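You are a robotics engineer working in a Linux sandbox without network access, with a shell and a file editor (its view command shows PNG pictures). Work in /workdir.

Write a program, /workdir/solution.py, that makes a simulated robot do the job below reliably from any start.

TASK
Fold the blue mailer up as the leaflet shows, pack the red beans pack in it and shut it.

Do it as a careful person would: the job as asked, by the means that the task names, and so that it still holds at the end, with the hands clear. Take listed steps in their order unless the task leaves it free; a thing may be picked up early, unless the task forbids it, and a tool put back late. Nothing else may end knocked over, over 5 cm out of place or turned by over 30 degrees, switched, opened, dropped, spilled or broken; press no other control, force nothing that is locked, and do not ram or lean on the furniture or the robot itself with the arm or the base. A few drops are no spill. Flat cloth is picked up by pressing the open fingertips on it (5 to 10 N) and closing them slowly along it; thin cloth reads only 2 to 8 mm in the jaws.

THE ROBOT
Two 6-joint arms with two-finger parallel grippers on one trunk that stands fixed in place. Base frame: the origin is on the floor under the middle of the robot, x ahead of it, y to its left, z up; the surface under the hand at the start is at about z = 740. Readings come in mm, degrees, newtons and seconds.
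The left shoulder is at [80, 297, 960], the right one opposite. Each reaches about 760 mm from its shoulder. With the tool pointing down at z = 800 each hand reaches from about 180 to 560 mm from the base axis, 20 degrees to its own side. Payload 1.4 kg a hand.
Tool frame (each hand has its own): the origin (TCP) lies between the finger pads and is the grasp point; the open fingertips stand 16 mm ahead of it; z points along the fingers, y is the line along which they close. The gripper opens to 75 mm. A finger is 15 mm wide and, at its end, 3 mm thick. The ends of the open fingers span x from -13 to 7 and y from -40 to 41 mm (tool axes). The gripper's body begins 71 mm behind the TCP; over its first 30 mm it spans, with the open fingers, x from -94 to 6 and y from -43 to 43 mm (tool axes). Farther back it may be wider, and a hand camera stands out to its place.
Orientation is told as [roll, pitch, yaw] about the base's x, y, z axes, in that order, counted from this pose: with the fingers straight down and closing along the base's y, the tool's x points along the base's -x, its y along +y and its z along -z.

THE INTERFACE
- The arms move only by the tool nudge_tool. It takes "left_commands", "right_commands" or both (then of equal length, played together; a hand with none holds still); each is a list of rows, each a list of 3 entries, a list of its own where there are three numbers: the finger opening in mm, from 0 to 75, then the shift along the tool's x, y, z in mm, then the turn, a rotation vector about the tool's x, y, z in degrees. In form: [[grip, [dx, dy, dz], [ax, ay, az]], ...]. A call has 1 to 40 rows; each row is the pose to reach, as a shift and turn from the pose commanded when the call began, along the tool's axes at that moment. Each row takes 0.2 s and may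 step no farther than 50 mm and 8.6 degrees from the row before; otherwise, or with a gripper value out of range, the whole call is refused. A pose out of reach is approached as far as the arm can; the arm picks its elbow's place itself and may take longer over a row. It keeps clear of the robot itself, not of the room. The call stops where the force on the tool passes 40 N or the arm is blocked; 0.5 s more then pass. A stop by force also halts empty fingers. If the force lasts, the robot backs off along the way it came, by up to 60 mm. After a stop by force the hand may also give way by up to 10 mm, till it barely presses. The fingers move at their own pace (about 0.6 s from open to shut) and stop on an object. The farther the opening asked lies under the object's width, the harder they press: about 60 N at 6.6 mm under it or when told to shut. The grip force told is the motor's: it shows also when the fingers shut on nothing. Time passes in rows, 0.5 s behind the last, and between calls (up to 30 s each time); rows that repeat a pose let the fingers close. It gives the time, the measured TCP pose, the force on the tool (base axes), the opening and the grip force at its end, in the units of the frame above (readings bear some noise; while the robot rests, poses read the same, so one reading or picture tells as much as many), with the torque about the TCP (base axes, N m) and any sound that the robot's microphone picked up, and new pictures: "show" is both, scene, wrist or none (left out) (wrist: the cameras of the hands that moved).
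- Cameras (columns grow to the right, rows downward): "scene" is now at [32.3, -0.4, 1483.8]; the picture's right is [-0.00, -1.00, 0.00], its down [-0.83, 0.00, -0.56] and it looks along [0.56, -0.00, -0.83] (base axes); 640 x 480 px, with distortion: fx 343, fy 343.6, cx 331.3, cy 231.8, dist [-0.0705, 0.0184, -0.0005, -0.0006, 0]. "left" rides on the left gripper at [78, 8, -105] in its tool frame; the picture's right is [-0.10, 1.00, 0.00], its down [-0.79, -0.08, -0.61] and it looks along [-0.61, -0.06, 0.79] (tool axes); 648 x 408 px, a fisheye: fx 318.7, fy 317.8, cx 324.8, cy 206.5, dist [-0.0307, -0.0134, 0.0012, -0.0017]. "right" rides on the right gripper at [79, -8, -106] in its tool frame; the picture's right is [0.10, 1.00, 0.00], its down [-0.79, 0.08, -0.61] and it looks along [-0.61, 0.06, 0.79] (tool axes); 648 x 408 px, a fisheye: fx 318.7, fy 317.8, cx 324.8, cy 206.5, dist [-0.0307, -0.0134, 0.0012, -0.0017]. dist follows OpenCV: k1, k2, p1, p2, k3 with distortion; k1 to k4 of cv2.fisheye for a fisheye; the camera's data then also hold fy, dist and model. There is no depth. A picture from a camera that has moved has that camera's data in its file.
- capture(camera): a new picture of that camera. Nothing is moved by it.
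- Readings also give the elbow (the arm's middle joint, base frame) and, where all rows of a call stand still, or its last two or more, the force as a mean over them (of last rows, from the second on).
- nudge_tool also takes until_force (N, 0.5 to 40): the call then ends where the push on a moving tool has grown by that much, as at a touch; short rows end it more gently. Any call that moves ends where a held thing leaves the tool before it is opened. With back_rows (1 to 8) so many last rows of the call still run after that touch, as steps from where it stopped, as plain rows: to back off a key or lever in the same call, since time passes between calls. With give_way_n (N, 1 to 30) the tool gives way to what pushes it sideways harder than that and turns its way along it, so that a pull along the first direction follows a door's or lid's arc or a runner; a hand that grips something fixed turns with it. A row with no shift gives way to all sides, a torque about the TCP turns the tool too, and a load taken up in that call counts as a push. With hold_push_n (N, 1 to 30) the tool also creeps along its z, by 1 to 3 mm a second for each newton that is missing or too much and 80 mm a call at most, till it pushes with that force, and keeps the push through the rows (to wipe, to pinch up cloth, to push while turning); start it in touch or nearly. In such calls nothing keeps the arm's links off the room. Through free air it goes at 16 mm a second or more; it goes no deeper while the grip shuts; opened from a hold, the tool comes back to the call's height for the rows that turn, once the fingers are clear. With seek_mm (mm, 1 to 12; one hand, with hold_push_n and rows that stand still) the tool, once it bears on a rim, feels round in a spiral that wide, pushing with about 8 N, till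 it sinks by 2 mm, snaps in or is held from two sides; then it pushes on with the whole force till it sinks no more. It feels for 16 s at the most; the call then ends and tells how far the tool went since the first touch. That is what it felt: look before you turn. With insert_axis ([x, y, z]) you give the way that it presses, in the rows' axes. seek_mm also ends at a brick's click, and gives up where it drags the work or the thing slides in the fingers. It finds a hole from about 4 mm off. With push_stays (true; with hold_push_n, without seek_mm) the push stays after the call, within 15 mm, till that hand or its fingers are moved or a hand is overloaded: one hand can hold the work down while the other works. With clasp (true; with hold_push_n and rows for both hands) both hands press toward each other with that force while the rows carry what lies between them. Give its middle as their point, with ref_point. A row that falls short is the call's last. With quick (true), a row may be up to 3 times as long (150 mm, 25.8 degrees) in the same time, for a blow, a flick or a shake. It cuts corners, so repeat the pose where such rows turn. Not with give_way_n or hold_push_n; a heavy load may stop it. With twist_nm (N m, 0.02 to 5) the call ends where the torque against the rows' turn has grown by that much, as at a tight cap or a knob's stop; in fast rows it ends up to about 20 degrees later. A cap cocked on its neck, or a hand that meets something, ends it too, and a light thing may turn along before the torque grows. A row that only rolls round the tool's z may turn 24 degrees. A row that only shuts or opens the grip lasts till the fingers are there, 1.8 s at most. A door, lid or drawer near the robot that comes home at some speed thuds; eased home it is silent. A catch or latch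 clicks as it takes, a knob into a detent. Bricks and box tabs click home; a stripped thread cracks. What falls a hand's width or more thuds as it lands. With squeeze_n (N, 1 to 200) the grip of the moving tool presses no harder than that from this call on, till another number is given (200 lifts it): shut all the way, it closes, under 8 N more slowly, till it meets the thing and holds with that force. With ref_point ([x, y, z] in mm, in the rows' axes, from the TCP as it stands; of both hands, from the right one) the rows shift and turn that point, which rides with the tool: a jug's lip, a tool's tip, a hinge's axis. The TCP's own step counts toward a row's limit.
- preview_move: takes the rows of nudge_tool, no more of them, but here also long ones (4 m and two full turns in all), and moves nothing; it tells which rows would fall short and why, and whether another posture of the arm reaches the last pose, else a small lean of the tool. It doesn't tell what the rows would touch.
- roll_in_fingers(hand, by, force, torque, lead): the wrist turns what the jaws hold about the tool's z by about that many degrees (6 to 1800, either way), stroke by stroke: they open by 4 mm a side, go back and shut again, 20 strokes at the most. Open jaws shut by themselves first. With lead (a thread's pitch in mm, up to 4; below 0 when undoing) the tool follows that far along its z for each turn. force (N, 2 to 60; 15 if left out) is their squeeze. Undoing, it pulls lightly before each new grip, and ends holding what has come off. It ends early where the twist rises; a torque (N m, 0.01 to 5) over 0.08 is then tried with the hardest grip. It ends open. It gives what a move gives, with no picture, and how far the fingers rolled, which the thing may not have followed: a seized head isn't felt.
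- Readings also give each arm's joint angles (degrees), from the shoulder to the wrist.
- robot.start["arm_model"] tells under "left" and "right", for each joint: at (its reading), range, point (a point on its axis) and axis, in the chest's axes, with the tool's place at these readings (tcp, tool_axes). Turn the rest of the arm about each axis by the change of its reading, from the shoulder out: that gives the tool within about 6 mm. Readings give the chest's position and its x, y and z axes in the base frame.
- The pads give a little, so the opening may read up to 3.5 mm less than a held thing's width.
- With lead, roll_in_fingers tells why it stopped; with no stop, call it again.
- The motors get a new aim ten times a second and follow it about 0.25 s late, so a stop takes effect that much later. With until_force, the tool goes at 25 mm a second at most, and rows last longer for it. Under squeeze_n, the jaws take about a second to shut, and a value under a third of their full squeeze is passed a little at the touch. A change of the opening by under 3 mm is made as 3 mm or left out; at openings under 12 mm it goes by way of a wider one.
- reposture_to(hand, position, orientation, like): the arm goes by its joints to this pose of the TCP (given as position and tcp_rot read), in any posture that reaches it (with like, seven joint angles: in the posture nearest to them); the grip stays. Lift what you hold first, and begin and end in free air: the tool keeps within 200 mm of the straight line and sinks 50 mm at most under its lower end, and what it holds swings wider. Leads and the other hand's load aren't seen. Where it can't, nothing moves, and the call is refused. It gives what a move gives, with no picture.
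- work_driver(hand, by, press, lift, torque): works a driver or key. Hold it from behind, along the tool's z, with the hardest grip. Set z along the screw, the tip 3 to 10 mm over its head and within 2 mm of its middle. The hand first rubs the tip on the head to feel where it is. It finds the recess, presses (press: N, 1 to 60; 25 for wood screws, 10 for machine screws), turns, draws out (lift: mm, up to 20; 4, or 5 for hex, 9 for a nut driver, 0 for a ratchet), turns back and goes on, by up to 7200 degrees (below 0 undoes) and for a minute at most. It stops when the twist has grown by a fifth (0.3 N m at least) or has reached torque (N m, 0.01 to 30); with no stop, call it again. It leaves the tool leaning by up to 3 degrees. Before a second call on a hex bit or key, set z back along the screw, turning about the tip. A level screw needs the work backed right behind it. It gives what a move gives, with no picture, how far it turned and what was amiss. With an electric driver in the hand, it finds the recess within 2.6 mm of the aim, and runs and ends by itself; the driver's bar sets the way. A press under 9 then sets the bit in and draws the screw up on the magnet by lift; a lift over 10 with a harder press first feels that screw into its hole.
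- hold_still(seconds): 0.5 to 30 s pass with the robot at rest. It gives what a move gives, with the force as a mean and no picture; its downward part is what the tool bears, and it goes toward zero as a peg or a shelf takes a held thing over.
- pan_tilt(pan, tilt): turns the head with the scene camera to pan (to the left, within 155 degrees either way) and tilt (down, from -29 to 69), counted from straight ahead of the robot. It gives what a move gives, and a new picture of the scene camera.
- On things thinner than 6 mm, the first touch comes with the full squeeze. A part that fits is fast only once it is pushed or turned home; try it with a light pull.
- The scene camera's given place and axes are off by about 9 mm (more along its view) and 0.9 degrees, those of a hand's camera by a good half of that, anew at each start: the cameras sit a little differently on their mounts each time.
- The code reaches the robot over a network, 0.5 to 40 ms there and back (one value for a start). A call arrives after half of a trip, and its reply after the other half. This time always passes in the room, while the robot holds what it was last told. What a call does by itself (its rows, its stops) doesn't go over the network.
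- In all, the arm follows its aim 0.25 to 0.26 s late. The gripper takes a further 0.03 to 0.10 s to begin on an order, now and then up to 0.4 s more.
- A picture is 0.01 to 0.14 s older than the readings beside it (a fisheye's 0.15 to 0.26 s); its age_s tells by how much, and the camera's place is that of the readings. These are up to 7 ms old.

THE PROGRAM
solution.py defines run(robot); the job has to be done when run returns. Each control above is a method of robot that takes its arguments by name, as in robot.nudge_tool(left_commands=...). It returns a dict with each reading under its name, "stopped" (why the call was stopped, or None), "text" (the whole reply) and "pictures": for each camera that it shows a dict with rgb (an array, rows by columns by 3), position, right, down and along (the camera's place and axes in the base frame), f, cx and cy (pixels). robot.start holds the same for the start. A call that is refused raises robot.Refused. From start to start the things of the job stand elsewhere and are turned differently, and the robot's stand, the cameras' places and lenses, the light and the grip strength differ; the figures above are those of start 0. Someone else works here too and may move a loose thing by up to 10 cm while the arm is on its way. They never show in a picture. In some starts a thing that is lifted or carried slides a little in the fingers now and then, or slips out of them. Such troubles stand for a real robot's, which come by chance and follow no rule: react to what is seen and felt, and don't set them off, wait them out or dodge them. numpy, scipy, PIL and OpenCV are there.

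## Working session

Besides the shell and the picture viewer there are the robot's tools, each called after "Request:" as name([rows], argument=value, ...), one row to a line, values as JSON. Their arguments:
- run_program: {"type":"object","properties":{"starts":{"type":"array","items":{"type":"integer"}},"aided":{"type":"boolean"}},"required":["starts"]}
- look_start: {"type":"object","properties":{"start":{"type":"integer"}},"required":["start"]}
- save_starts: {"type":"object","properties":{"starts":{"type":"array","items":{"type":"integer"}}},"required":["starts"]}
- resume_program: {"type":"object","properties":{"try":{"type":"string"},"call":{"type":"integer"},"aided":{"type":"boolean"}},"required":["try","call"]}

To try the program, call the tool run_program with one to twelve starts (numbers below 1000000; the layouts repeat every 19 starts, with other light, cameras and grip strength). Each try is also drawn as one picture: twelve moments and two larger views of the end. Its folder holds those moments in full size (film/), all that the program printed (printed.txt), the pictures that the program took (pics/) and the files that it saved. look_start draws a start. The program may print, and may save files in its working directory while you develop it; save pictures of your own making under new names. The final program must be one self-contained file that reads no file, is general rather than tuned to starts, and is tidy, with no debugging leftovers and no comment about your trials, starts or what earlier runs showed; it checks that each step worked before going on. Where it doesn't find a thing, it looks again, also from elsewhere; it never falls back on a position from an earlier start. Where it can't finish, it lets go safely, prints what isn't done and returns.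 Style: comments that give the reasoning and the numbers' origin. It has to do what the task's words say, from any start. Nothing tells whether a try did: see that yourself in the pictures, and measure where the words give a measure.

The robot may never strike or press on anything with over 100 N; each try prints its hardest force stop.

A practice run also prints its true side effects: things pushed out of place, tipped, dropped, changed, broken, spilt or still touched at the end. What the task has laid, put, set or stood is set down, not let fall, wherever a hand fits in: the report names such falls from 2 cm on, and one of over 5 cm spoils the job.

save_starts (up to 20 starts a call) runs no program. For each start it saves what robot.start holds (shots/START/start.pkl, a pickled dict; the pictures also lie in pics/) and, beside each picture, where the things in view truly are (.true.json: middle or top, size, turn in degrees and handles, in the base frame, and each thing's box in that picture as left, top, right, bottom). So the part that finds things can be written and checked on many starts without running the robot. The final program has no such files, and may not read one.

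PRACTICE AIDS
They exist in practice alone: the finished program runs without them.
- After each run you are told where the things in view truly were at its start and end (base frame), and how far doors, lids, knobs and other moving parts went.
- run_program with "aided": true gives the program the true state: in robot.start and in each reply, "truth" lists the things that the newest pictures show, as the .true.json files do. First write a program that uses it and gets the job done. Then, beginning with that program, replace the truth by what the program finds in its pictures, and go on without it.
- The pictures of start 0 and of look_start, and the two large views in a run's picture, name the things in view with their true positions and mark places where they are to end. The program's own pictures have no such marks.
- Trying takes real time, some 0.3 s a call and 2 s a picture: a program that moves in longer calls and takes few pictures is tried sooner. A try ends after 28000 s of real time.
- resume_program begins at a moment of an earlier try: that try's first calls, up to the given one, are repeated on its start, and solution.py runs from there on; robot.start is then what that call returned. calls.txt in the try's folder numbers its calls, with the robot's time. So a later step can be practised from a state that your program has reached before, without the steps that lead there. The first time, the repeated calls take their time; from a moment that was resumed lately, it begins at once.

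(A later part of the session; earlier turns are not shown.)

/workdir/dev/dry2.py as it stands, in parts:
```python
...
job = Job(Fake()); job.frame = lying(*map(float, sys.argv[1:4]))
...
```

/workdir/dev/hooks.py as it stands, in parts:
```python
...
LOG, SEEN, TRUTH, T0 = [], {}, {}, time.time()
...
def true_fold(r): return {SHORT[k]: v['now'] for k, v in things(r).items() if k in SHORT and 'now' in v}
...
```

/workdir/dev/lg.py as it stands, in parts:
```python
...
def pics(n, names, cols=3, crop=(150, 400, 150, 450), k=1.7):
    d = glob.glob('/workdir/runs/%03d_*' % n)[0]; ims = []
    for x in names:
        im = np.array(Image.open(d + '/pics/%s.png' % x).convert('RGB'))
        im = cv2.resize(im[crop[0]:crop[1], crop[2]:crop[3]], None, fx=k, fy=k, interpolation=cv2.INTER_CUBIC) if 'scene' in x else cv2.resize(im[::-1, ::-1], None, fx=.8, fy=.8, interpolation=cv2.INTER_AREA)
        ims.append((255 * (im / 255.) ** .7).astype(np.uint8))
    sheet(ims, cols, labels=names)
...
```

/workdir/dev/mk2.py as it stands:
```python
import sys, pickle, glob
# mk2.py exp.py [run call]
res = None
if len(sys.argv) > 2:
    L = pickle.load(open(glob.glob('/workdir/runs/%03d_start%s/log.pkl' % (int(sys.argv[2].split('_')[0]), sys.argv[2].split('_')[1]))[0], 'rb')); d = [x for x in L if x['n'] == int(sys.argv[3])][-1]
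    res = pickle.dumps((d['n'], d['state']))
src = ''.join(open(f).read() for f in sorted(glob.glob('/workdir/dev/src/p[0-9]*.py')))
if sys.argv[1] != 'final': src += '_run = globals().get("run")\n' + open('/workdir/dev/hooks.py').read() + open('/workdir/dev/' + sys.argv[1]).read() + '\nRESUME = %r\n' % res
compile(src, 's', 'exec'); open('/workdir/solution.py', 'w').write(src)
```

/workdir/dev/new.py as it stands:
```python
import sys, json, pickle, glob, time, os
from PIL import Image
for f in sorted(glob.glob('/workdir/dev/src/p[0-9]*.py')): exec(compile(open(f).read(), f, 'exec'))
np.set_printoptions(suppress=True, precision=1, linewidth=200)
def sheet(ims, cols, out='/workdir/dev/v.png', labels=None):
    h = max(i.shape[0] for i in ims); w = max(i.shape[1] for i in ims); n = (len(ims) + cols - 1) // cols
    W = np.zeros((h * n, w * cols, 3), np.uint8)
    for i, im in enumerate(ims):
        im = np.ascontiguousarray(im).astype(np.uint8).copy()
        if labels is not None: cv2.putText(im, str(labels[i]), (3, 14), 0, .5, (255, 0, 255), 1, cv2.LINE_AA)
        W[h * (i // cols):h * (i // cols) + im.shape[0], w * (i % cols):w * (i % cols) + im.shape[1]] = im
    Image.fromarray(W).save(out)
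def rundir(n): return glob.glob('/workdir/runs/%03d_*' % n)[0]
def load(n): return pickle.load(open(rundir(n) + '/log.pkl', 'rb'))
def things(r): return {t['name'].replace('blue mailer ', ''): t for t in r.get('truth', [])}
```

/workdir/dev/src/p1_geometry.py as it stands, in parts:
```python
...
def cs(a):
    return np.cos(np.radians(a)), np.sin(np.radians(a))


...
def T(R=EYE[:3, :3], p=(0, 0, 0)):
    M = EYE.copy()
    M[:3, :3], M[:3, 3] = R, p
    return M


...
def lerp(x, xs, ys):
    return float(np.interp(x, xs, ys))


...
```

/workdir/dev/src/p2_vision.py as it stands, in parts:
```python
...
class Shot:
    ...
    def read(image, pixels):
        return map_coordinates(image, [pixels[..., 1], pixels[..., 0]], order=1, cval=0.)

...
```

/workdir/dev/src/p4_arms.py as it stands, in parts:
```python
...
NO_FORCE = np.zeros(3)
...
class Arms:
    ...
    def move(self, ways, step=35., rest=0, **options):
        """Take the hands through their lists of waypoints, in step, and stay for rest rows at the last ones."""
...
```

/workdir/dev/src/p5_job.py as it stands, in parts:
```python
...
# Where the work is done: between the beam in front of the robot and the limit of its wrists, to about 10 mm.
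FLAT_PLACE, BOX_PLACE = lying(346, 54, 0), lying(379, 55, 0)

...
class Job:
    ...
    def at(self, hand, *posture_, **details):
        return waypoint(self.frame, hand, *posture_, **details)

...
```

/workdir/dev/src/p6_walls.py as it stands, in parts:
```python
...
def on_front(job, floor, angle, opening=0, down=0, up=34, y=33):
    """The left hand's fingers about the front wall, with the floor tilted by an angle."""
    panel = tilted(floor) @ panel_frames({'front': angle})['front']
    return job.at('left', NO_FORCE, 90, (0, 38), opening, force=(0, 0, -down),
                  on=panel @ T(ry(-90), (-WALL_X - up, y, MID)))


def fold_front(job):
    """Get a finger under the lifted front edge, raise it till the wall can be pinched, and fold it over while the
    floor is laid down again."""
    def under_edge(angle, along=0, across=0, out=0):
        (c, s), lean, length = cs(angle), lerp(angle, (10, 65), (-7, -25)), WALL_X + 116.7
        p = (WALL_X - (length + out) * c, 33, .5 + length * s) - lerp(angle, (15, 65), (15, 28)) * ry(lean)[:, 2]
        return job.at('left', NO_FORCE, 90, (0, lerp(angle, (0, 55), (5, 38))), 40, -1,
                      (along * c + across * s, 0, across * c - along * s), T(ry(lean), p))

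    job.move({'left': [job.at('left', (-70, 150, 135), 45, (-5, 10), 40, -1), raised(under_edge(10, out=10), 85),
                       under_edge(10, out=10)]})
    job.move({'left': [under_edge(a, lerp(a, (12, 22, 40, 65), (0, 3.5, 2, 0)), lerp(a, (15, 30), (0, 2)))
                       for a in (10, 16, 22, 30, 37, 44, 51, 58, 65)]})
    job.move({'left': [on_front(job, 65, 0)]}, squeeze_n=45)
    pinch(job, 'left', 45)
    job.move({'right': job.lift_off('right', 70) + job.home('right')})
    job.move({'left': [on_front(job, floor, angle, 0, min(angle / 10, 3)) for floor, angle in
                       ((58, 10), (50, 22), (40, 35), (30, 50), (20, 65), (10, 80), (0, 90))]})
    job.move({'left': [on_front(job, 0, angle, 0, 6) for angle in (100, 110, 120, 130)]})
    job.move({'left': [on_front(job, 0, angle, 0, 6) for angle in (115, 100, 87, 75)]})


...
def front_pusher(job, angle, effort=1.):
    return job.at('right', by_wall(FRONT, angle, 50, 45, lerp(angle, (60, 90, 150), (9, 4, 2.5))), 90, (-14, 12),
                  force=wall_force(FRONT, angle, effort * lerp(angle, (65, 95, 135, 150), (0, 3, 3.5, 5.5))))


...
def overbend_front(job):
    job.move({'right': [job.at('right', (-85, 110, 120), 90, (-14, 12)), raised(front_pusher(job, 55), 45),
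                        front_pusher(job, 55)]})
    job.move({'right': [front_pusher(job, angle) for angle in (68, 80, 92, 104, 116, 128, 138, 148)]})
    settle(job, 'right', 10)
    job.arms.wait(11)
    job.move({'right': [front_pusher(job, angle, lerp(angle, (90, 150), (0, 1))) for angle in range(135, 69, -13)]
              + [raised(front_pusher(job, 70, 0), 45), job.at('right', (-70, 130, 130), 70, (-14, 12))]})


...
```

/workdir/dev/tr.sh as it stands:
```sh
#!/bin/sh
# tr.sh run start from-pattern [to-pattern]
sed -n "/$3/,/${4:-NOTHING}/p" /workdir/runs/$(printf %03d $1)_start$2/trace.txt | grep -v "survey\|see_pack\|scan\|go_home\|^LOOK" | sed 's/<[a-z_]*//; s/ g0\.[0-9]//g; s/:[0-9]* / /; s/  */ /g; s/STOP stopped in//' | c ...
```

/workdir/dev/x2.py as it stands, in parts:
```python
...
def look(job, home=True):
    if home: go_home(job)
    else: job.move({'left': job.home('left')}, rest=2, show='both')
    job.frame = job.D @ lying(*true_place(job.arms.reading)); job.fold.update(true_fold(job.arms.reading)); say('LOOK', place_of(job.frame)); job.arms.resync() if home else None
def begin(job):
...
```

```bash
cd /workdir/dev; W=170 ./tr.sh 71 9 "== walls" | sed -n 8,30p; W=170 ./tr.sh 71 7 "== walls" | sed -n 13,24p;  grep "^frame" /workdir/runs/071_*/trace.txt | cut -c15-
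```

```text
54 151 tilt_floor l(14 165 98) e(0 1 -1) F(3 -1 -2) g49.8 | M(342 56 752)1 t12 li=40 lo=2 lt=1 
55 155 fold_front l(-103 35 17) e(-1 2 -1) F(0 0 2) g39.8 | M(341 56 747)1 t5 back=5 ro=1 
56 157 fold_front l(4 31 134) e(-8 -2 -4) F(-7 2 -1) g40.3 | M(366 57 788)0 t57 back=57 front=10 ro=5 
57 158 fold_front l(-19 34 122) e(-13 1 -8) F(1 -0 -0) g2.8 | M(363 57 786)0 t54 back=54 front=13 
58 160 jaws l(-18 35 123) e(-12 2 -8) F(-1 -1 -0) g2.5 | M(364 57 786)0 t54 ro=3 
59 164 fold_front r(-23 192 153) e(2 2 -2) F(3 -1 1) g75.0 | M(367 56 789)0 t56 front=9 lo=1 lid=2 ro=1 
60 166 fold_front l(-52 31 37) e(2 -2 2) F(-0 -0 7) g2.5 | M(342 54 741)0 t0 back=4 front=88 lid=-4 
61 168 fold_front l(-30 32 29) e(3 -1 2) F(-3 -1 7) g2.5 | M(343 54 741)0 t0 front=129 
62 170 fold_front l(-63 32 37) e(-0 -1 2) F(4 -3 2) g2.5 | M(341 56 742)1 t0 front=74 
63 175 under_lid r(234 55 56) e(-2 -0 -5) F(3 -1 -3) | M(341 57 741)1 t0 back=11 lid=-2 
64 176 under_lid l(-62 31 37) e(1 -2 3) F(0 2 0) g2.5 | M(341 57 742)1 t0 
65 177 jaws l(-62 31 37) e(1 -2 3) F(0 1 1) g36.4 | M(342 57 751)1 t10 front=65 
66 180 under_lid l(-31 130 100) e(-1 -0 -0) F(-4 0 -0) g9.8 | 
67 182 look l(-27 189 155) e(-2 -1 -0) F(3 -0 0) g74.8 | 
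68 187 hold_flap l(12 155 -1) e(-3 3 -6) F(1 -0 25) | M(341 57 742)1 t0 
69 191 overbend_back r(-34 66 35) e(-17 11 -12) F(2 -0 2) | 
70 192 settle r(-28 62 36) e(-11 7 -11) F(-2 -0 0) | 
71 193 settle r(-28 61 36) e(-11 6 -11) F(-1 1 -0) | 
72 194 settle r(-28 61 36) e(-11 6 -11) F(-1 0 0) | 
73 195 settle r(-27 61 36) e(-11 6 -11) F(-1 0 -1) | 
74 206 overbend_back hold | 
75 212 overbend_back r(-20 216 170) e(0 1 0) F(5 0 -1) | 
76 215 overbend_front r(-89 46 37) e(1 1 -0) F(1 1 2) | 
56 159 fold_front r(-28 189 154) e(-3 -1 -1) F(4 -3 0) g75.0 | M(383 62 792)0 t57 back=52 front=9 lo=1 lid=5 rbe=1 ro=1 
57 161 fold_front l(-49 31 34) e(5 -2 -1) F(-0 0 4) g2.2 | M(359 61 742)1 t0 back=24 front=88 lid=0 
58 163 fold_front l(-28 33 26) e(4 0 -1) F(-4 -0 7) g2.2 | M(360 62 741)1 t0 front=128 
59 166 fold_front l(-64 34 34) e(-1 1 -0) F(3 -1 3) g2.2 | M(354 66 741)2 t0 front=75 
60 170 under_lid r(234 57 57) e(-2 2 -3) F(-0 0 -2) | 
61 171 under_lid l(-63 34 35) e(-0 1 1) F(2 -1 -3) g2.2 | M(354 66 742)2 t0 
62 172 jaws l(-62 33 36) e(1 0 2) F(0 -0 -2) g36.3 | front=64 
63 175 under_lid l(-31 128 99) e(-1 -2 -1) F(-5 -1 -0) g10.2 | 
64 177 look l(-26 191 155) e(-1 1 0) F(2 0 1) g75.0 | 
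65 182 hold_flap l(15 155 -2) e(-0 3 -7) F(1 -1 23) | 
66 186 overbend_back r(-20 51 57) e(-3 -4 10) F(1 -1 7) | M(354 66 741)2 t0 back=139 lbe=-5 lid=16 rbe=-4 
67 187 settle r(-23 52 52) e(-6 -3 5) F(3 -2 6) | back=142 lbe=-9 lid=18 rbe=-9 
071_start0/trace.txt:frame [351.   64.4  -0. ] true [351.  62.   0.] sightings 21
071_start2/trace.txt:frame [344.3  59.2   1.1] true [343.  56.   1.] sightings 21
071_start5/trace.txt:frame [349.1  54.7   1.5] true [350.  59.   1.] sightings 22
071_start7/trace.txt:frame [351.9  61.5   1.2] true [351.  63.   1.] sightings 21
071_start9/trace.txt:frame [341.9  56.3   0.4] true [341.  56.   1.] sightings 21
```

```bash
cd /workdir/dev; cat > pics.py <<'E'
# pics.py run start n:cam[:crop] ...
exec(open('/workdir/dev/new.py').read())
L={d['n']:d for d in pickle.load(open('/workdir/runs/%03d_start%s/log.pkl'%(int(sys.argv[1]),sys.argv[2]),'rb'))}
ims=[];lab=[]
for a in sys.argv[3:]:
    n,c=a.split(':')[:2]; c={'l':'left','r':'right','s':'scene'}[c]; im=cv2.imdecode(L[int(n)]['pictures'][c]['rgb'],1)
    if c=='scene': im=cv2.resize(im[110:314,190:514],None,fx=2,fy=2,interpolation=cv2.INTER_CUBIC)
    ims.append(im); lab.append(a)
sheet(ims,min(len(ims),2 if len(ims)==4 else 3),labels=lab)
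E
grep "look\|go_home" /workdir/runs/071_start9/trace.txt | cut -c1-40; python3 pics.py 71 9 46:s 46:r 67:s 67:l 2>&1 | tail -1
```

```text
37 97 go_home:1464<begin  l(-25 190 154)
42 115 go_home:1464<look  l(-25 190 154)
47 134 go_home:1464<look  l(-26 189 154)
67 182 look:1467<walls  l(-27 189 155) e
84 240 go_home:1464<look  l(-25 190 155)
KeyError: 'scene'
```

```bash
cd /workdir/dev; python3 pics.py 71 9 47:s 47:r 67:s 67:l
```

```text
(no output)
```

View /workdir/dev/v.png

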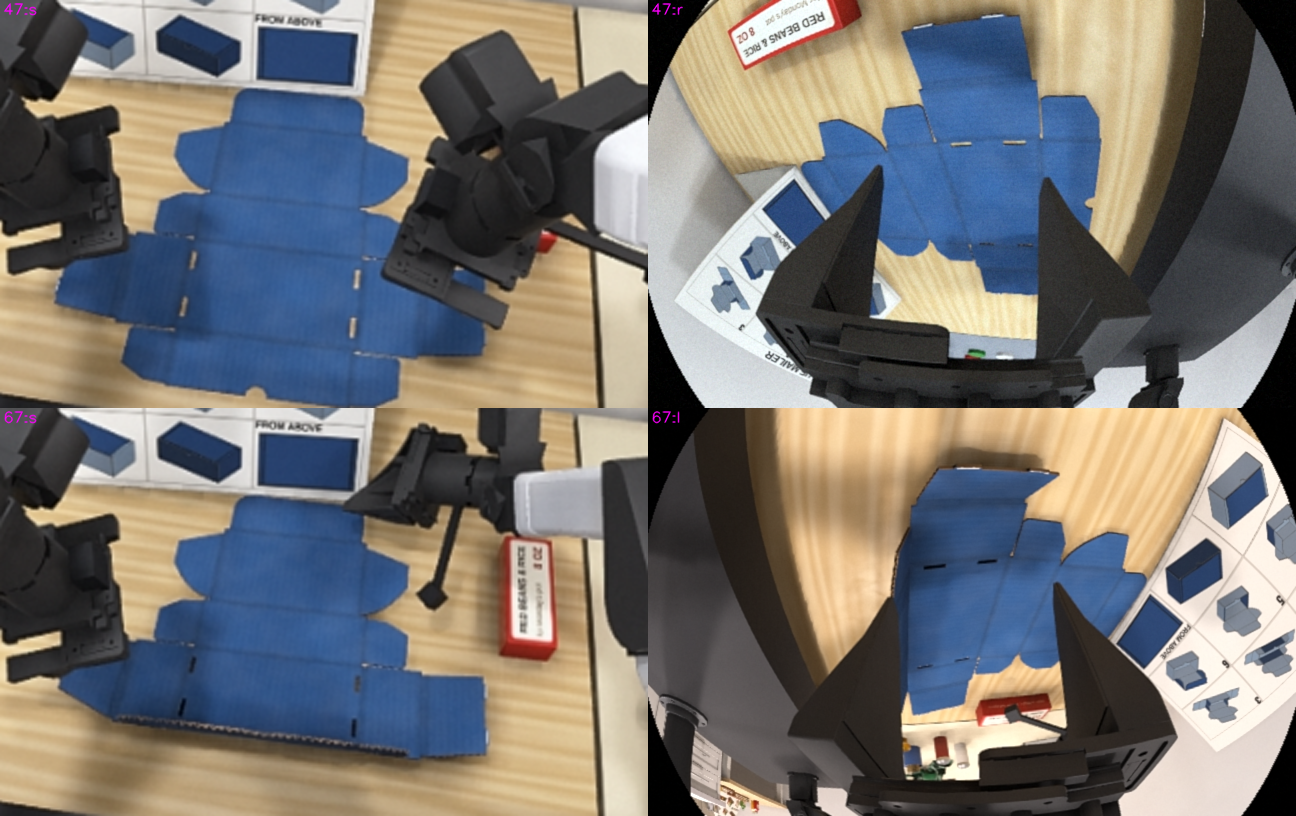

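```bash
cd /workdir/dev; python3 - <<'E'
p='src/p6_walls.py'; s=open(p).read()
s=s.replace('''        return job.at('left', NO_FORCE, 90, (0, lerp(angle, (0, 55), (5, 38))), 40, -1,
''','''        return job.at('left', NO_FORCE, 90, (0, lerp(angle, (0, 55), (5, 38))), lerp(angle, (22, 51), (72, 40)), -1,
''').replace("lean, length = cs(angle), lerp(angle, (10, 65), (-7, -25))","lean, length = cs(angle), lerp(angle, (10, 65), (-6, -25))").replace("45, (-5, 10), 40, -1), raised","45, (-5, 10), 72), raised")
s=s.replace('''    job.move({'left': [on_front(job, floor, angle, 0, min(angle / 10, 3)) for floor, angle in
                       ((58, 10), (50, 22), (40, 35), (30, 50), (20, 65), (10, 80), (0, 90))]})
''','''    # It is drawn back meanwhile, so that the lid rises clear of whatever stands behind it.
    job.move({'left': [(T(p=(-15, 0, 0)) @ pose, 0, force) for pose, _, force in
                       (on_front(job, floor, angle, 0, min(angle / 10, 3)) for floor, angle in
                        ((62, 3), (58, 10), (50, 22), (40, 35), (30, 50), (20, 65), (10, 80), (0, 90)))]})
''')
s=s.replace("lerp(angle, (60, 90, 150), (9, 4, 2.5))), 90, (-14, 12),","lerp(angle, (60, 90, 150), (9, 4, 2.5))), 90,\n                  (lerp(angle, (55, 90), (-8, -14)), 12),")
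open(p,'w').write(s)
s=open('x2.py').read()
s=s.replace("job.fold.update(true_fold(job.arms.reading))","job.fold.update(TRUTH)")
open('x2.py','w').write(s)
E
sed -i "s/lying(346, 54, 0)/lying(332, 54, 0)/" src/p5_job.py; python3 mk2.py x2.py
for p in "318 54 0" "324 54 0" "324 54 4" "324 54 -4"; do echo "== $p: $(python3 dry2.py $p "curls(job,'right'); curls(job,'left'); walls(job); moved(job)" | grep -v "^  *\(try\|~\)\|^sim\|^Trace\|module\|move$" | sed 's/File "<string>", //' | tr -s ' \n' ' ')"; done; sed -n 1,40p geo.py | grep -n "def hand_parts" -A14
```

```text
== 318 54 0: fold_front l n54 J13@53 other 49@13 beam 8@16 table 34@43 overbend_front r n31 J46@3 other 148@27 beam 16@11 table 50@19 
== 324 54 0: fold_front l n54 J14@53 other 48@13 beam 14@16 table 34@43 
== 324 54 4: fold_front l n54 J13@53 other 38@13 beam 13@16 table 34@43 
== 324 54 -4: fold_front l n54 J15@53 other 58@13 beam 11@16 table 34@43 overbend_front r n31 J46@2 other 137@27 beam 17@11 table 50@19 
20:def hand_parts(h, M, g, arm=True):
21-    """M: fingertip-middle pose (base frame). -> name: (pose, hull)"""
22-    M = M @ T(p=(-.5, 0, -16)); out = {}
23-    for k, V in FING.items():
24-        out[k + '+'] = (M @ T(p=(0, g / 2, 0)), hull(k + '+', V)); out[k + '-'] = (M @ T(p=(0, -g / 2, 0)), hull(k + '-', V * (1, -1, 1)))
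25-    for k, V in BODY.items(): out[k] = (M, hull(k, V))
26-    q = ik(h, M)
27-    if arm and not np.isnan(q[0]):
28-        L = links(h, q)
29-        out['j5'] = (L[3], hull('j5', np.vstack([boxv((-30, 30), (-30, 30), (-30, 105)), boxv((-75, -30), (-22, 22), (40, 100))])))
30-        out['fore'] = (L[2], hull('fore', boxv((-85, -35), (-25, 25), (0, 245))))
31-    return out
32-def dist(part, P):
33-    M, (E, _, _) = part; X = app(inv(M), P); return (X @ E[:, :3].T + E[:, 3]).max(1).min()
34-def surf(part):
```

```bash
cd /workdir/dev; sed -i "s/lerp(angle, (10, 65), (-6, -25))/lerp(angle, (10, 22, 65), (-1, -9, -25))/; s/(lerp(angle, (55, 90), (-8, -14)), 12)/(lerp(angle, (55, 90), (-6, -14)), 12)/; s/job.at('right', (-85, 110, 120), 90, (-14, 12))/job.at('right', (-85, 110, 120), 90, (-6, 12))/" src/p6_walls.py; python3 mk2.py x2.py
for p in "324 54 0" "324 54 -4" "340 68 4"; do echo "== $p: $(python3 dry2.py $p "curls(job,'right'); curls(job,'left'); walls(job); moved(job)" | grep -v "^  *\(try\|~\)\|^sim\|^Trace\|module\|move$" | sed 's/File "<string>", //' | tr -s ' \n' ' ')"; done; python3 dry2.py 324 54 0 "walls(job)" all | grep "fold_front l\|overbend_front"
```

```text
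== 324 54 0: 
== 324 54 -4: fold_front l n54 J15@53 other 54@13 beam 17@16 table 34@43 
== 340 68 4: 
fold_front l n54 J14@53 other 43@13 beam 20@16 table 34@43
overbend_front r n31 J46@0 other 144@27 beam 26@11 table 50@19
```

Request:
run_program(starts=[2,7,9], aided=true)

```text
start 2: the program ran to its end; ended at 405 s after 146 calls; force stops 0; side effects: kit box flap is still touched; picture: runs/072_start2/film.png
truly, at the start (base frame, mm): blue mailer middle [304.0, 165.0, 741.0], turned -78.0 degrees; red beans pack middle [460.0, -93.0, 758.0], turned -95.0 degrees; blue mailer inside top [308.0, 166.0, 743.0], turned -78.0 degrees; blue mailer left back ear middle [360.0, 299.0, 741.0], turned to 0.0 degrees (shut 90.0, open 0.0); blue mailer left outer wall middle [276.0, 292.0, 741.0], turned to -0.0 degrees (shut 90.0, open 0.0); blue mailer left wall top middle [268.0, 326.0, 741.0], turned to 0.0 degrees (shut 90.0, open 0.0); blue mailer left lid wing middle [446.0, 309.0, 741.0], turned to 0.0 degrees (shut 90.0, open 0.0); blue mailer left inner wall middle [261.0, 359.0, 741.0], turned to 0.0 degrees (shut 90.0, open 0.0); toothpick cup middle [352.0, -421.0, 774.0], turned -90.0 degrees; carrying knob middle [332.0, -341.0, 755.0], turned -90.0 degrees; blue mailer back wall middle [388.0, 183.0, 741.0], turned to -0.0 degrees (shut 90.0, open 0.0); cayenne shaker middle [422.0, -351.0, 774.0], turned -90.0 degrees; blue mailer lid middle [469.0, 201.0, 741.0], turned to -0.0 degrees (shut 90.0, open 0.0); blue mailer left front ear middle [196.0, 263.0, 741.0], turned to -0.0 degrees (shut 90.0, open 0.0); salt shaker middle [482.0, -421.0, 774.0], turned -90.0 degrees; blue mailer front wall middle [221.0, 146.0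, 741.0], turned to 0.0 degrees (shut 90.0, open 0.0)
truly, at the end (base frame, mm): blue mailer middle [368.0, 66.0, 742.0], turned -90.0 degrees; red beans pack middle [511.0, -221.0, 758.0], turned -180.0 degrees; blue mailer inside top [372.0, 66.0, 744.0], turned -90.0 degrees; blue mailer left inner wall middle [368.0, 157.0, 776.0], turned to 99.0 degrees (shut 90.0, open 0.0); blue mailer left wall top middle [369.0, 161.0, 806.0], turned to 80.3 degrees (shut 90.0, open 0.0); blue mailer left outer wall middle [368.0, 164.0, 774.0], turned to 89.6 degrees (shut 90.0, open 0.0); blue mailer back wall middle [424.0, 66.0, 773.0], turned to 87.7 degrees (shut 90.0, open 0.0); blue mailer left back ear middle [400.0, 161.0, 773.0], turned to 89.5 degrees (shut 90.0, open 0.0); blue mailer left front ear middle [337.0, 161.0, 774.0], turned to 89.5 degrees (shut 90.0, open 0.0); blue mailer front wall middle [314.0, 65.0, 775.0], turned to 87.7 degrees (shut 90.0, open 0.0); blue mailer lid middle [425.0, 66.0, 857.0], turned to 4.2 degrees (shut 90.0, open 0.0); blue mailer left lid wing middle [424.0, 176.0, 857.0], turned to 0.1 degrees (shut 90.0, open 0.0); blue mailer right back ear middle [401.0, -29.0, 773.0], turned to 91.4 degrees (shut 90.0, open 0.0); blue mailer right front ear middle [338.0, -32.0, 774.0], turned to 84.6 degrees (shut 90.0, open 0.0); blue mailer right lid wing middle [426.0, -44.0, 857.0], turned to 0.3 degrees (shut 90.0, open 0.0); blue mailer tuck flap middle [424.0, 66.0, 937.0], turned to -0.8 degrees (shut 90.0, open 0.0)
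truly, parts that move: blue mailer left back ear turns from 90 (shut) to 0 (open) degrees: 0 at the start, -27 to 154.2 on the way, 89.5 at the end; blue mailer left outer wall turns from 90 (shut) to 0 (open) degrees: -0 at the start, -0.1 to 90.4 on the way, 89.6 at the end; blue mailer left wall top turns from 90 (shut) to 0 (open) degrees: 0 at the start, 0 to 81.4 on the way, 80.3 at the end; blue mailer left lid wing turns from 90 (shut) to 0 (open) degrees: 0 at the start, 0 to 0.1 on the way, 0.1 at the end; blue mailer left inner wall turns from 90 (shut) to 0 (open) degrees: 0 at the start, 0 to 154.2 on the way, 99 at the end; blue mailer back wall turns from 90 (shut) to 0 (open) degrees: -0 at the start, -0 to 147.4 on the way, 87.7 at the end; blue mailer lid turns from 90 (shut) to 0 (open) degrees: -0 at the start, -0 to 15.6 on the way, 4.2 at the end; blue mailer left front ear turns from 90 (shut) to 0 (open) degrees: -0 at the start, -14.7 to 156.7 on the way, 89.5 at the end
TROUBLE stopped in row 9 (left hand): the arm was blocked; the commanded pose is now the measured one
real 658

start 7: the program ran to its end; ended at 429 s after 163 calls; force stops 0; side effects: none; picture: runs/072_start7/film.png
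truly, at the start (base frame, mm): blue mailer middle [409.0, 271.0, 741.0], turned -75.0 degrees; red beans pack middle [489.0, -102.0, 758.0], turned 51.0 degrees; blue mailer inside top [413.0, 272.0, 743.0], turned -75.0 degrees; toothpick cup middle [452.0, -371.0, 774.0], turned -90.0 degrees; blue mailer left front ear middle [298.0, 364.0, 741.0], turned to -0.0 degrees (shut 90.0, open 0.0); carrying knob middle [432.0, -291.0, 755.0], turned -90.0 degrees; blue mailer front wall middle [327.0, 249.0, 741.0], turned to 0.0 degrees (shut 90.0, open 0.0); blue mailer left outer wall middle [376.0, 396.0, 741.0], turned to -0.0 degrees (shut 90.0, open 0.0); blue mailer left wall top middle [367.0, 430.0, 741.0], turned to 0.0 degrees (shut 90.0, open 0.0); blue mailer left inner wall middle [358.0, 463.0, 741.0], turned to 0.0 degrees (shut 90.0, open 0.0); cayenne shaker middle [522.0, -301.0, 774.0], turned -90.0 degrees; blue mailer left back ear middle [460.0, 407.0, 741.0], turned to 0.0 degrees (shut 90.0, open 0.0); blue mailer right front ear middle [359.0, 134.0, 741.0], turned to -0.0 degrees (shut 90.0, open 0.0); blue mailer back wall middle [492.0, 293.0, 741.0], turned to -0.0 degrees (shut 90.0, open 0.0); salt shaker middle [582.0, -371.0, 774.0], turned -90.0 degrees; blue mailer right outer wall middle [443.0, 145.0, 741.0], turned to -0.0 degrees (shut 90.0, open 0.0)
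truly, at the end (base frame, mm): blue mailer middle [391.0, 48.0, 741.0], turned -97.0 degrees; red beans pack middle [504.0, -219.0, 758.0], turned 0.0 degrees; blue mailer inside top [394.0, 47.0, 743.0], turned -97.0 degrees; blue mailer right lid wing middle [443.0, -70.0, 856.0], turned to 0.2 degrees (shut 90.0, open 0.0); blue mailer left inner wall middle [410.0, 200.0, 783.0], turned to 92.7 degrees (shut 90.0, open 0.0); blue mailer left lid wing middle [470.0, 149.0, 856.0], turned to 0.1 degrees (shut 90.0, open 0.0); blue mailer right inner wall middle [366.0, -149.0, 748.0], turned to 11.2 degrees (shut 90.0, open 0.0); blue mailer right front ear middle [344.0, -44.0, 775.0], turned to 85.7 degrees (shut 90.0, open 0.0); blue mailer left front ear middle [368.0, 150.0, 775.0], turned to 79.4 degrees (shut 90.0, open 0.0); blue mailer right wall top middle [370.0, -116.0, 742.0], turned to 0.7 degrees (shut 90.0, open 0.0); blue mailer right back ear middle [412.0, -50.0, 774.0], turned to 91.7 degrees (shut 90.0, open 0.0); blue mailer right outer wall middle [374.0, -82.0, 742.0], turned to 0.0 degrees (shut 90.0, open 0.0); blue mailer left outer wall middle [407.0, 176.0, 747.0], turned to 9.6 degrees (shut 90.0, open 0.0); blue mailer left back ear middle [435.0, 137.0, 774.0], turned to 90.8 degrees (shut 90.0, open 0.0); blue mailer tuck flap middle [467.0, 38.0, 936.0], turned to -1.3 degrees (shut 90.0, open 0.0); blue mailer lid middle [457.0, 39.0, 856.0], turned to -0.9 degrees (shut 90.0, open 0.0)
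truly, parts that move: blue mailer left front ear turns from 90 (shut) to 0 (open) degrees: -0 at the start, -13.3 to 151.1 on the way, 79.4 at the end; blue mailer front wall turns from 90 (shut) to 0 (open) degrees: 0 at the start, 0 to 142.8 on the way, 81 at the end; blue mailer left outer wall turns from 90 (shut) to 0 (open) degrees: -0 at the start, -0.1 to 48.7 on the way, 9.6 at the end; blue mailer left wall top turns from 90 (shut) to 0 (open) degrees: 0 at the start, 0 to 25.9 on the way, 12.5 at the end; blue mailer left inner wall turns from 90 (shut) to 0 (open) degrees: 0 at the start, 0 to 154.2 on the way, 92.7 at the end; blue mailer left back ear turns from 90 (shut) to 0 (open) degrees: 0 at the start, -27.8 to 159.9 on the way, 90.8 at the end; blue mailer right front ear turns from 90 (shut) to 0 (open) degrees: -0 at the start, -13.3 to 149.2 on the way, 85.7 at the end; blue mailer back wall turns from 90 (shut) to 0 (open) degrees: -0 at the start, -0 to 148.2 on the way, 84.3 at the end
TROUBLE check side left
real 682

start 9: the program ran to its end; ended at 292 s after 98 calls; force stops 1, the hardest at 40 N; side effects: kit box is still touched; picture: runs/072_start9/film.png
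truly, at the start (base frame, mm): blue mailer middle [250.0, 99.0, 741.0], turned -86.0 degrees; red beans pack middle [463.0, -103.0, 758.0], turned 135.0 degrees; blue mailer inside top [254.0, 99.0, 743.0], turned -86.0 degrees; toothpick cup middle [302.0, -471.0, 774.0], turned -90.0 degrees; carrying knob middle [282.0, -391.0, 755.0], turned -90.0 degrees; cayenne shaker middle [372.0, -401.0, 774.0], turned -90.0 degrees; blue mailer left back ear middle [326.0, 223.0, 741.0], turned to 0.0 degrees (shut 90.0, open 0.0); blue mailer left outer wall middle [241.0, 228.0, 741.0], turned to -0.0 degrees (shut 90.0, open 0.0); blue mailer left wall top middle [239.0, 263.0, 741.0], turned to 0.0 degrees (shut 90.0, open 0.0); blue mailer left inner wall middle [236.0, 297.0, 741.0], turned to 0.0 degrees (shut 90.0, open 0.0); blue mailer left lid wing middle [412.0, 220.0, 741.0], turned to 0.0 degrees (shut 90.0, open 0.0); salt shaker middle [432.0, -471.0, 774.0], turned -90.0 degrees; blue mailer back wall middle [335.0, 104.0, 741.0], turned to -0.0 degrees (shut 90.0, open 0.0); blue mailer left front ear middle [158.0, 211.0, 741.0], turned to -0.0 degrees (shut 90.0, open 0.0); blue mailer lid middle [419.0, 110.0, 741.0], turned to -0.0 degrees (shut 90.0, open 0.0); blue mailer front wall middle [165.0, 93.0, 741.0], turned to 0.0 degrees (shut 90.0, open 0.0)
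truly, at the end (base frame, mm): blue mailer middle [370.0, 54.0, 741.0], turned -90.0 degrees; red beans pack middle [504.0, -219.0, 758.0], turned 1.0 degrees; blue mailer inside top [374.0, 54.0, 743.0], turned -90.0 degrees; blue mailer right back ear middle [436.0, -64.0, 770.0], turned to -13.8 degrees (shut 90.0, open 0.0); blue mailer left front ear middle [333.0, 149.0, 775.0], turned to 88.8 degrees (shut 90.0, open 0.0); blue mailer front wall middle [310.0, 53.0, 772.0], turned to 79.8 degrees (shut 90.0, open 0.0); blue mailer right wall top middle [371.0, -111.0, 742.0], turned to 0.7 degrees (shut 90.0, open 0.0); blue mailer right outer wall middle [371.0, -76.0, 742.0], turned to 0.0 degrees (shut 90.0, open 0.0); blue mailer right inner wall middle [371.0, -145.0, 748.0], turned to 11.4 degrees (shut 90.0, open 0.0); blue mailer left back ear middle [406.0, 150.0, 776.0], turned to 88.0 degrees (shut 90.0, open 0.0); blue mailer left outer wall middle [369.0, 184.0, 742.0], turned to 0.0 degrees (shut 90.0, open 0.0); blue mailer right lid wing middle [448.0, -56.0, 855.0], turned to 0.2 degrees (shut 90.0, open 0.0); blue mailer back wall middle [430.0, 54.0, 772.0], turned to 77.9 degrees (shut 90.0, open 0.0); blue mailer left wall top middle [369.0, 219.0, 742.0], turned to 1.6 degrees (shut 90.0, open 0.0); blue mailer right front ear middle [311.0, -65.0, 771.0], turned to -0.8 degrees (shut 90.0, open 0.0); blue mailer left inner wall middle [369.0, 245.0, 762.0], turned to 39.1 degrees (shut 90.0, open 0.0)
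truly, parts that move: blue mailer left back ear turns from 90 (shut) to 0 (open) degrees: 0 at the start, -28.9 to 155.2 on the way, 88 at the end; blue mailer left outer wall turns from 90 (shut) to 0 (open) degrees: -0 at the start, -0.1 to 10.1 on the way, 0 at the end; blue mailer left wall top turns from 90 (shut) to 0 (open) degrees: 0 at the start, 0 to 11.9 on the way, 1.6 at the end; blue mailer left inner wall turns from 90 (shut) to 0 (open) degrees: 0 at the start, 0 to 74.2 on the way, 39.1 at the end; blue mailer left lid wing turns from 90 (shut) to 0 (open) degrees: 0 at the start, 0 to 0 on the way, 0 at the end; blue mailer back wall turns from 90 (shut) to 0 (open) degrees: -0 at the start, -0 to 148.5 on the way, 77.9 at the end; blue mailer left front ear turns from 90 (shut) to 0 (open) degrees: -0 at the start, -14 to 154 on the way, 88.8 at the end; blue mailer lid turns from 90 (shut) to 0 (open) degrees: -0 at the start, -0 to 14.7 on the way, 0.3 at the end
TROUBLE stopped in row 20 (left hand): the force on the tool passed its limit at 40 N (the readings are from after the stop); the commanded pose is now the measured one
real 453
```

```bash
cd /workdir/dev; echo "--- 9"; W=190 ./tr.sh 72 9 "== moved" | tail -18; echo "--- 7"; W=170 ./tr.sh 72 7 "== roll left" | head -24; echo "--- 2"; W=170 ./tr.sh 72 2 "== side left" | tail -27
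```

```text
--- 9
82 243 jaws l(-58 22 32) e(-2 2 -3) F(0 -0 2) g2.5 | M(325 55 742)1 t0 front=87 
83 244 shift l(-62 22 32) e(-6 2 -3) F(-2 1 2) g2.5 | M(368 54 742)-1 t0 back=83 front=88 
84 245 jaws l(-61 22 32) e(-5 2 -3) F(-2 1 1) g36.4 | M(368 54 741)-1 t0 front=85 
85 246 shift l(-61 19 100) e(-1 -1 -1) F(0 -0 -2) g36.4 | 
== ears left
87 252 ears r(-11 73 -3) e(-11 11 -8) F(-1 0 27) | 
88 261 fold_back_ear l(20 100 35) e(-20 36 21) F(-2 0 -2) | lbe=90 
89 263 fold_back_ear l(40 65 15) e(-0 1 1) F(-4 2 2) | back=79 lbe=154 
90 266 fold_back_ear hold | 
91 268 fold_back_ear l(-15 150 69) e(0 0 -1) F(-2 -1 -3) | lbe=88 
92 272 fold_front_ear l(-39 68 14) e(-1 -0 0) F(1 1 2) | front=81 lfe=154 
93 277 fold_front_ear hold | 
94 279 fold_front_ear l(-20 140 91) e(-0 -0 1) F(-1 0 -2) | lfe=89 
== ears right
96 287 ears l(-33 52 0) e(-10 4 -5) F(-1 0 27) | 
97 292 fold_back_ear r(69 143 22) e(29 79 8) F(-5 0 -0) | M(370 54 741)0 t0  row 20 (left hand): the force on the tool passed its limit at 40 N (the reading
TROUBLE stopped in row 20 (left hand) the force on the tool passed its limit at 40 N (the readings are from after the stop); the commanded pose is now the measured one
98 292 capt | 
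--- 7
== roll left
104 318 roll r(-10 39 -4) e(-12 11 -9) F(0 -0 24) | 
105 322 roll_flap l(-16 233 83) e(4 1 1) F(-1 -0 0) | 
106 324 roll_flap l(-19 159 43) e(1 -1 0) F(-0 2 2) | li=95 lt=10 
107 328 roll_flap l(-21 127 6) e(-1 4 -3) F(-0 2 8) | li=154 lt=26 
108 331 roll_flap l(-12 209 108) e(-2 -1 -2) F(-0 -1 -3) | li=87 lt=11 
109 335 right_back_wall l(57 78 114) e(0 0 -3) F(5 1 -1) | back=92 lid=-3 tuck=-3 
110 337 right_back_wall l(20 199 120) e(0 -1 -0) F(5 1 -0) | M(378 56 741)0 t0 back=88 
111 341 right_front_wall l(-55 79 52) e(2 -1 -0) F(-3 -1 0) | front=92 
112 345 right_front_wall l(-40 198 111) e(0 -2 1) F(-4 -1 -0) | front=85 
== side left
114 353 side r(-11 41 -4) e(-13 13 -9) F(-0 -0 27) | 
115 357 stand_flap l(-32 141 36) e(-0 -20 9) F(-1 -3 6) g40.2 | li=127 lt=8 
116 361 stand_flap l(-37 109 62) e(-5 -18 7) F(3 0 -1) g65.3 | front=80 li=115 lo=2 lt=13 
117 363 stand_flap l(-18 146 32) e(-2 -0 -1) F(1 0 2) g69.9 | front=85 lfe=70 li=88 lo=0 lt=11 
118 365 stand_flap l(-14 102 66) e(2 34 -4) F(-5 12 9) g73.6 | front=80 lfe=78 lo=49 lt=13 
119 367 lock_flap l(2 119 42) e(-18 42 -26) F(-8 14 12) g61.3 | M(387 44 741)-3 t0 front=83 lfe=71 li=110 lo=19 lt=19 
120 370 lock_flap l(16 93 27) e(-4 7 1) F(0 1 1) g30.7 | M(393 39 741)-6 t0 front=85 lfe=81 li=147 lo=11 lt=18 lid=-1  row 8 (left hand): the held thing left the tool; th
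121 371 lock_flap l(16 89 23) e(-4 3 -3) F(-1 3 2) g27.8 r(-4 51 -5) e(-6 23 -10) F(0 1 33) | li=152 
122 372 lock_flap l(16 90 20) e(-4 -1 -2) F(-2 2 2) g17.9 | li=154 
123 376 lock_flap r(-30 194 150) e(-5 4 -5) F(-3 0 -2) g74.9 | M(393 40 741)-7 t0 
124 377 lock_flap l(17 92 19) e(-3 -3 -2) F(-1 -1 2) g17.9 | lo=10 
125 378 jaws l(17 92 19) e(-3 -3 -2) F(-0 -2 2) g9.9 | M(391 43 742)-8 t0 back=86 
126 379 lock_flap l(17 93 11) e(-3 -2 -2) F(-0 -2 4) g9.8 | front=83 lfe=79 lo=7 lt=26 
--- 2
121 368 stand_flap l(-16 70 69) e(-0 2 -1) F(-4 5 1) g73.3 | lo=83 
122 370 lock_flap l(19 79 66) e(-1 2 -2) F(-1 2 2) g52.4 | lbe=89 lo=86 
123 373 lock_flap l(23 84 27) e(3 -2 1) F(-2 1 2) g29.3 | li=136 lo=90 lt=18 
124 374 lock_flap l(23 88 26) e(3 -3 4) F(-0 -0 1) g17.6 | M(371 54 741)0 t0 li=128 lt=39  row 2 (left hand): the held thing left the tool; the commanded pose is now the 
125 376 lock_flap l(23 88 26) e(3 -2 4) F(-2 2 3) g17.3 r(-8 39 -5) e(-10 11 -10) F(1 2 26) | 
126 379 lock_flap r(-29 192 147) e(-4 2 -8) F(0 -0 -1) g74.9 | lt=41 
127 380 lock_flap l(24 90 25) e(4 -5 4) F(0 -1 4) g17.1 | li=127 
128 382 jaws l(23 92 24) e(3 -3 3) F(-0 -1 3) g10.8 | M(371 53 742)-1 t0 li=122 lt=54 
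129 382 lock_flap l(23 92 24) e(3 -2 3) F(1 -1 2) g10.6 | M(371 53 741)-1 t0 
130 383 lock_flap l(22 93 22) e(2 -2 1) F(1 -1 3) g17.7 | M(370 56 741)0 t0 li=126 lt=44 
131 385 jaws l(21 94 21) e(1 -1 0) F(-1 1 2) g10.1 | M(369 54 741)-1 t0 li=122 lt=56 lid=3  row 3 (left hand): the held thing left the tool; the commanded pose is now the
132 385 jaws l(21 94 21) e(1 -1 0) F(-0 -0 2) g9.9 r(-26 191 158) e(-1 1 3) F(-1 -1 -1) g74.9 | 
133 386 lock_flap l(22 96 16) e(2 1 3) F(-2 0 6) g9.7 | M(369 56 741)-1 t0 li=120 lt=58 
134 388 lock_flap l(21 96 14) e(1 2 1) F(-2 -0 9) g9.3 | M(369 56 742)-1 t0 
135 389 lock_flap l(22 96 15) e(2 1 2) F(-1 -0 2) g9.3 | lt=60  row 1 (left hand): the held thing left the tool; the commanded pose is now the 
136 390 lock_flap l(21 97 14) e(1 2 1) F(-5 -0 14) g9.2 r(-25 192 158) e(0 2 3) F(-1 1 -0) g74.9 | li=118 
137 392 lock_flap l(21 97 13) e(1 2 0) F(-3 -0 18) g9.3 | li=112 lt=68 
138 393 lock_flap l(21 98 12) e(1 3 -1) F(-3 -1 20) g9.5 | li=100 lt=80 heard: click, click
139 394 jaws l(21 98 12) e(1 3 -1) F(-3 0 21) g26.5 | M(370 57 755)-1 t8 front=88 
140 396 lock_flap l(16 100 13) e(-4 5 -3) F(-2 2 -1) g26.5 | M(369 67 741)0 t0 
141 398 lock_flap l(-23 157 120) e(-3 -3 -0) F(0 -1 -2) g30.5 | M(368 66 741)0 t0 
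143 402 resync repo | 
144 402 resync repo | 
== roll right
145 405 roll l(6 27 39) e(4 -1 34) F(0 -1 0) | M(368 66 742)0 t1  row 9 (left hand): the arm was blocked; the commanded pose is now the measured 
TROUBLE stopped in row 9 (left hand) the arm was blocked; the commanded pose is now the measured one
146 405 capt | 
```

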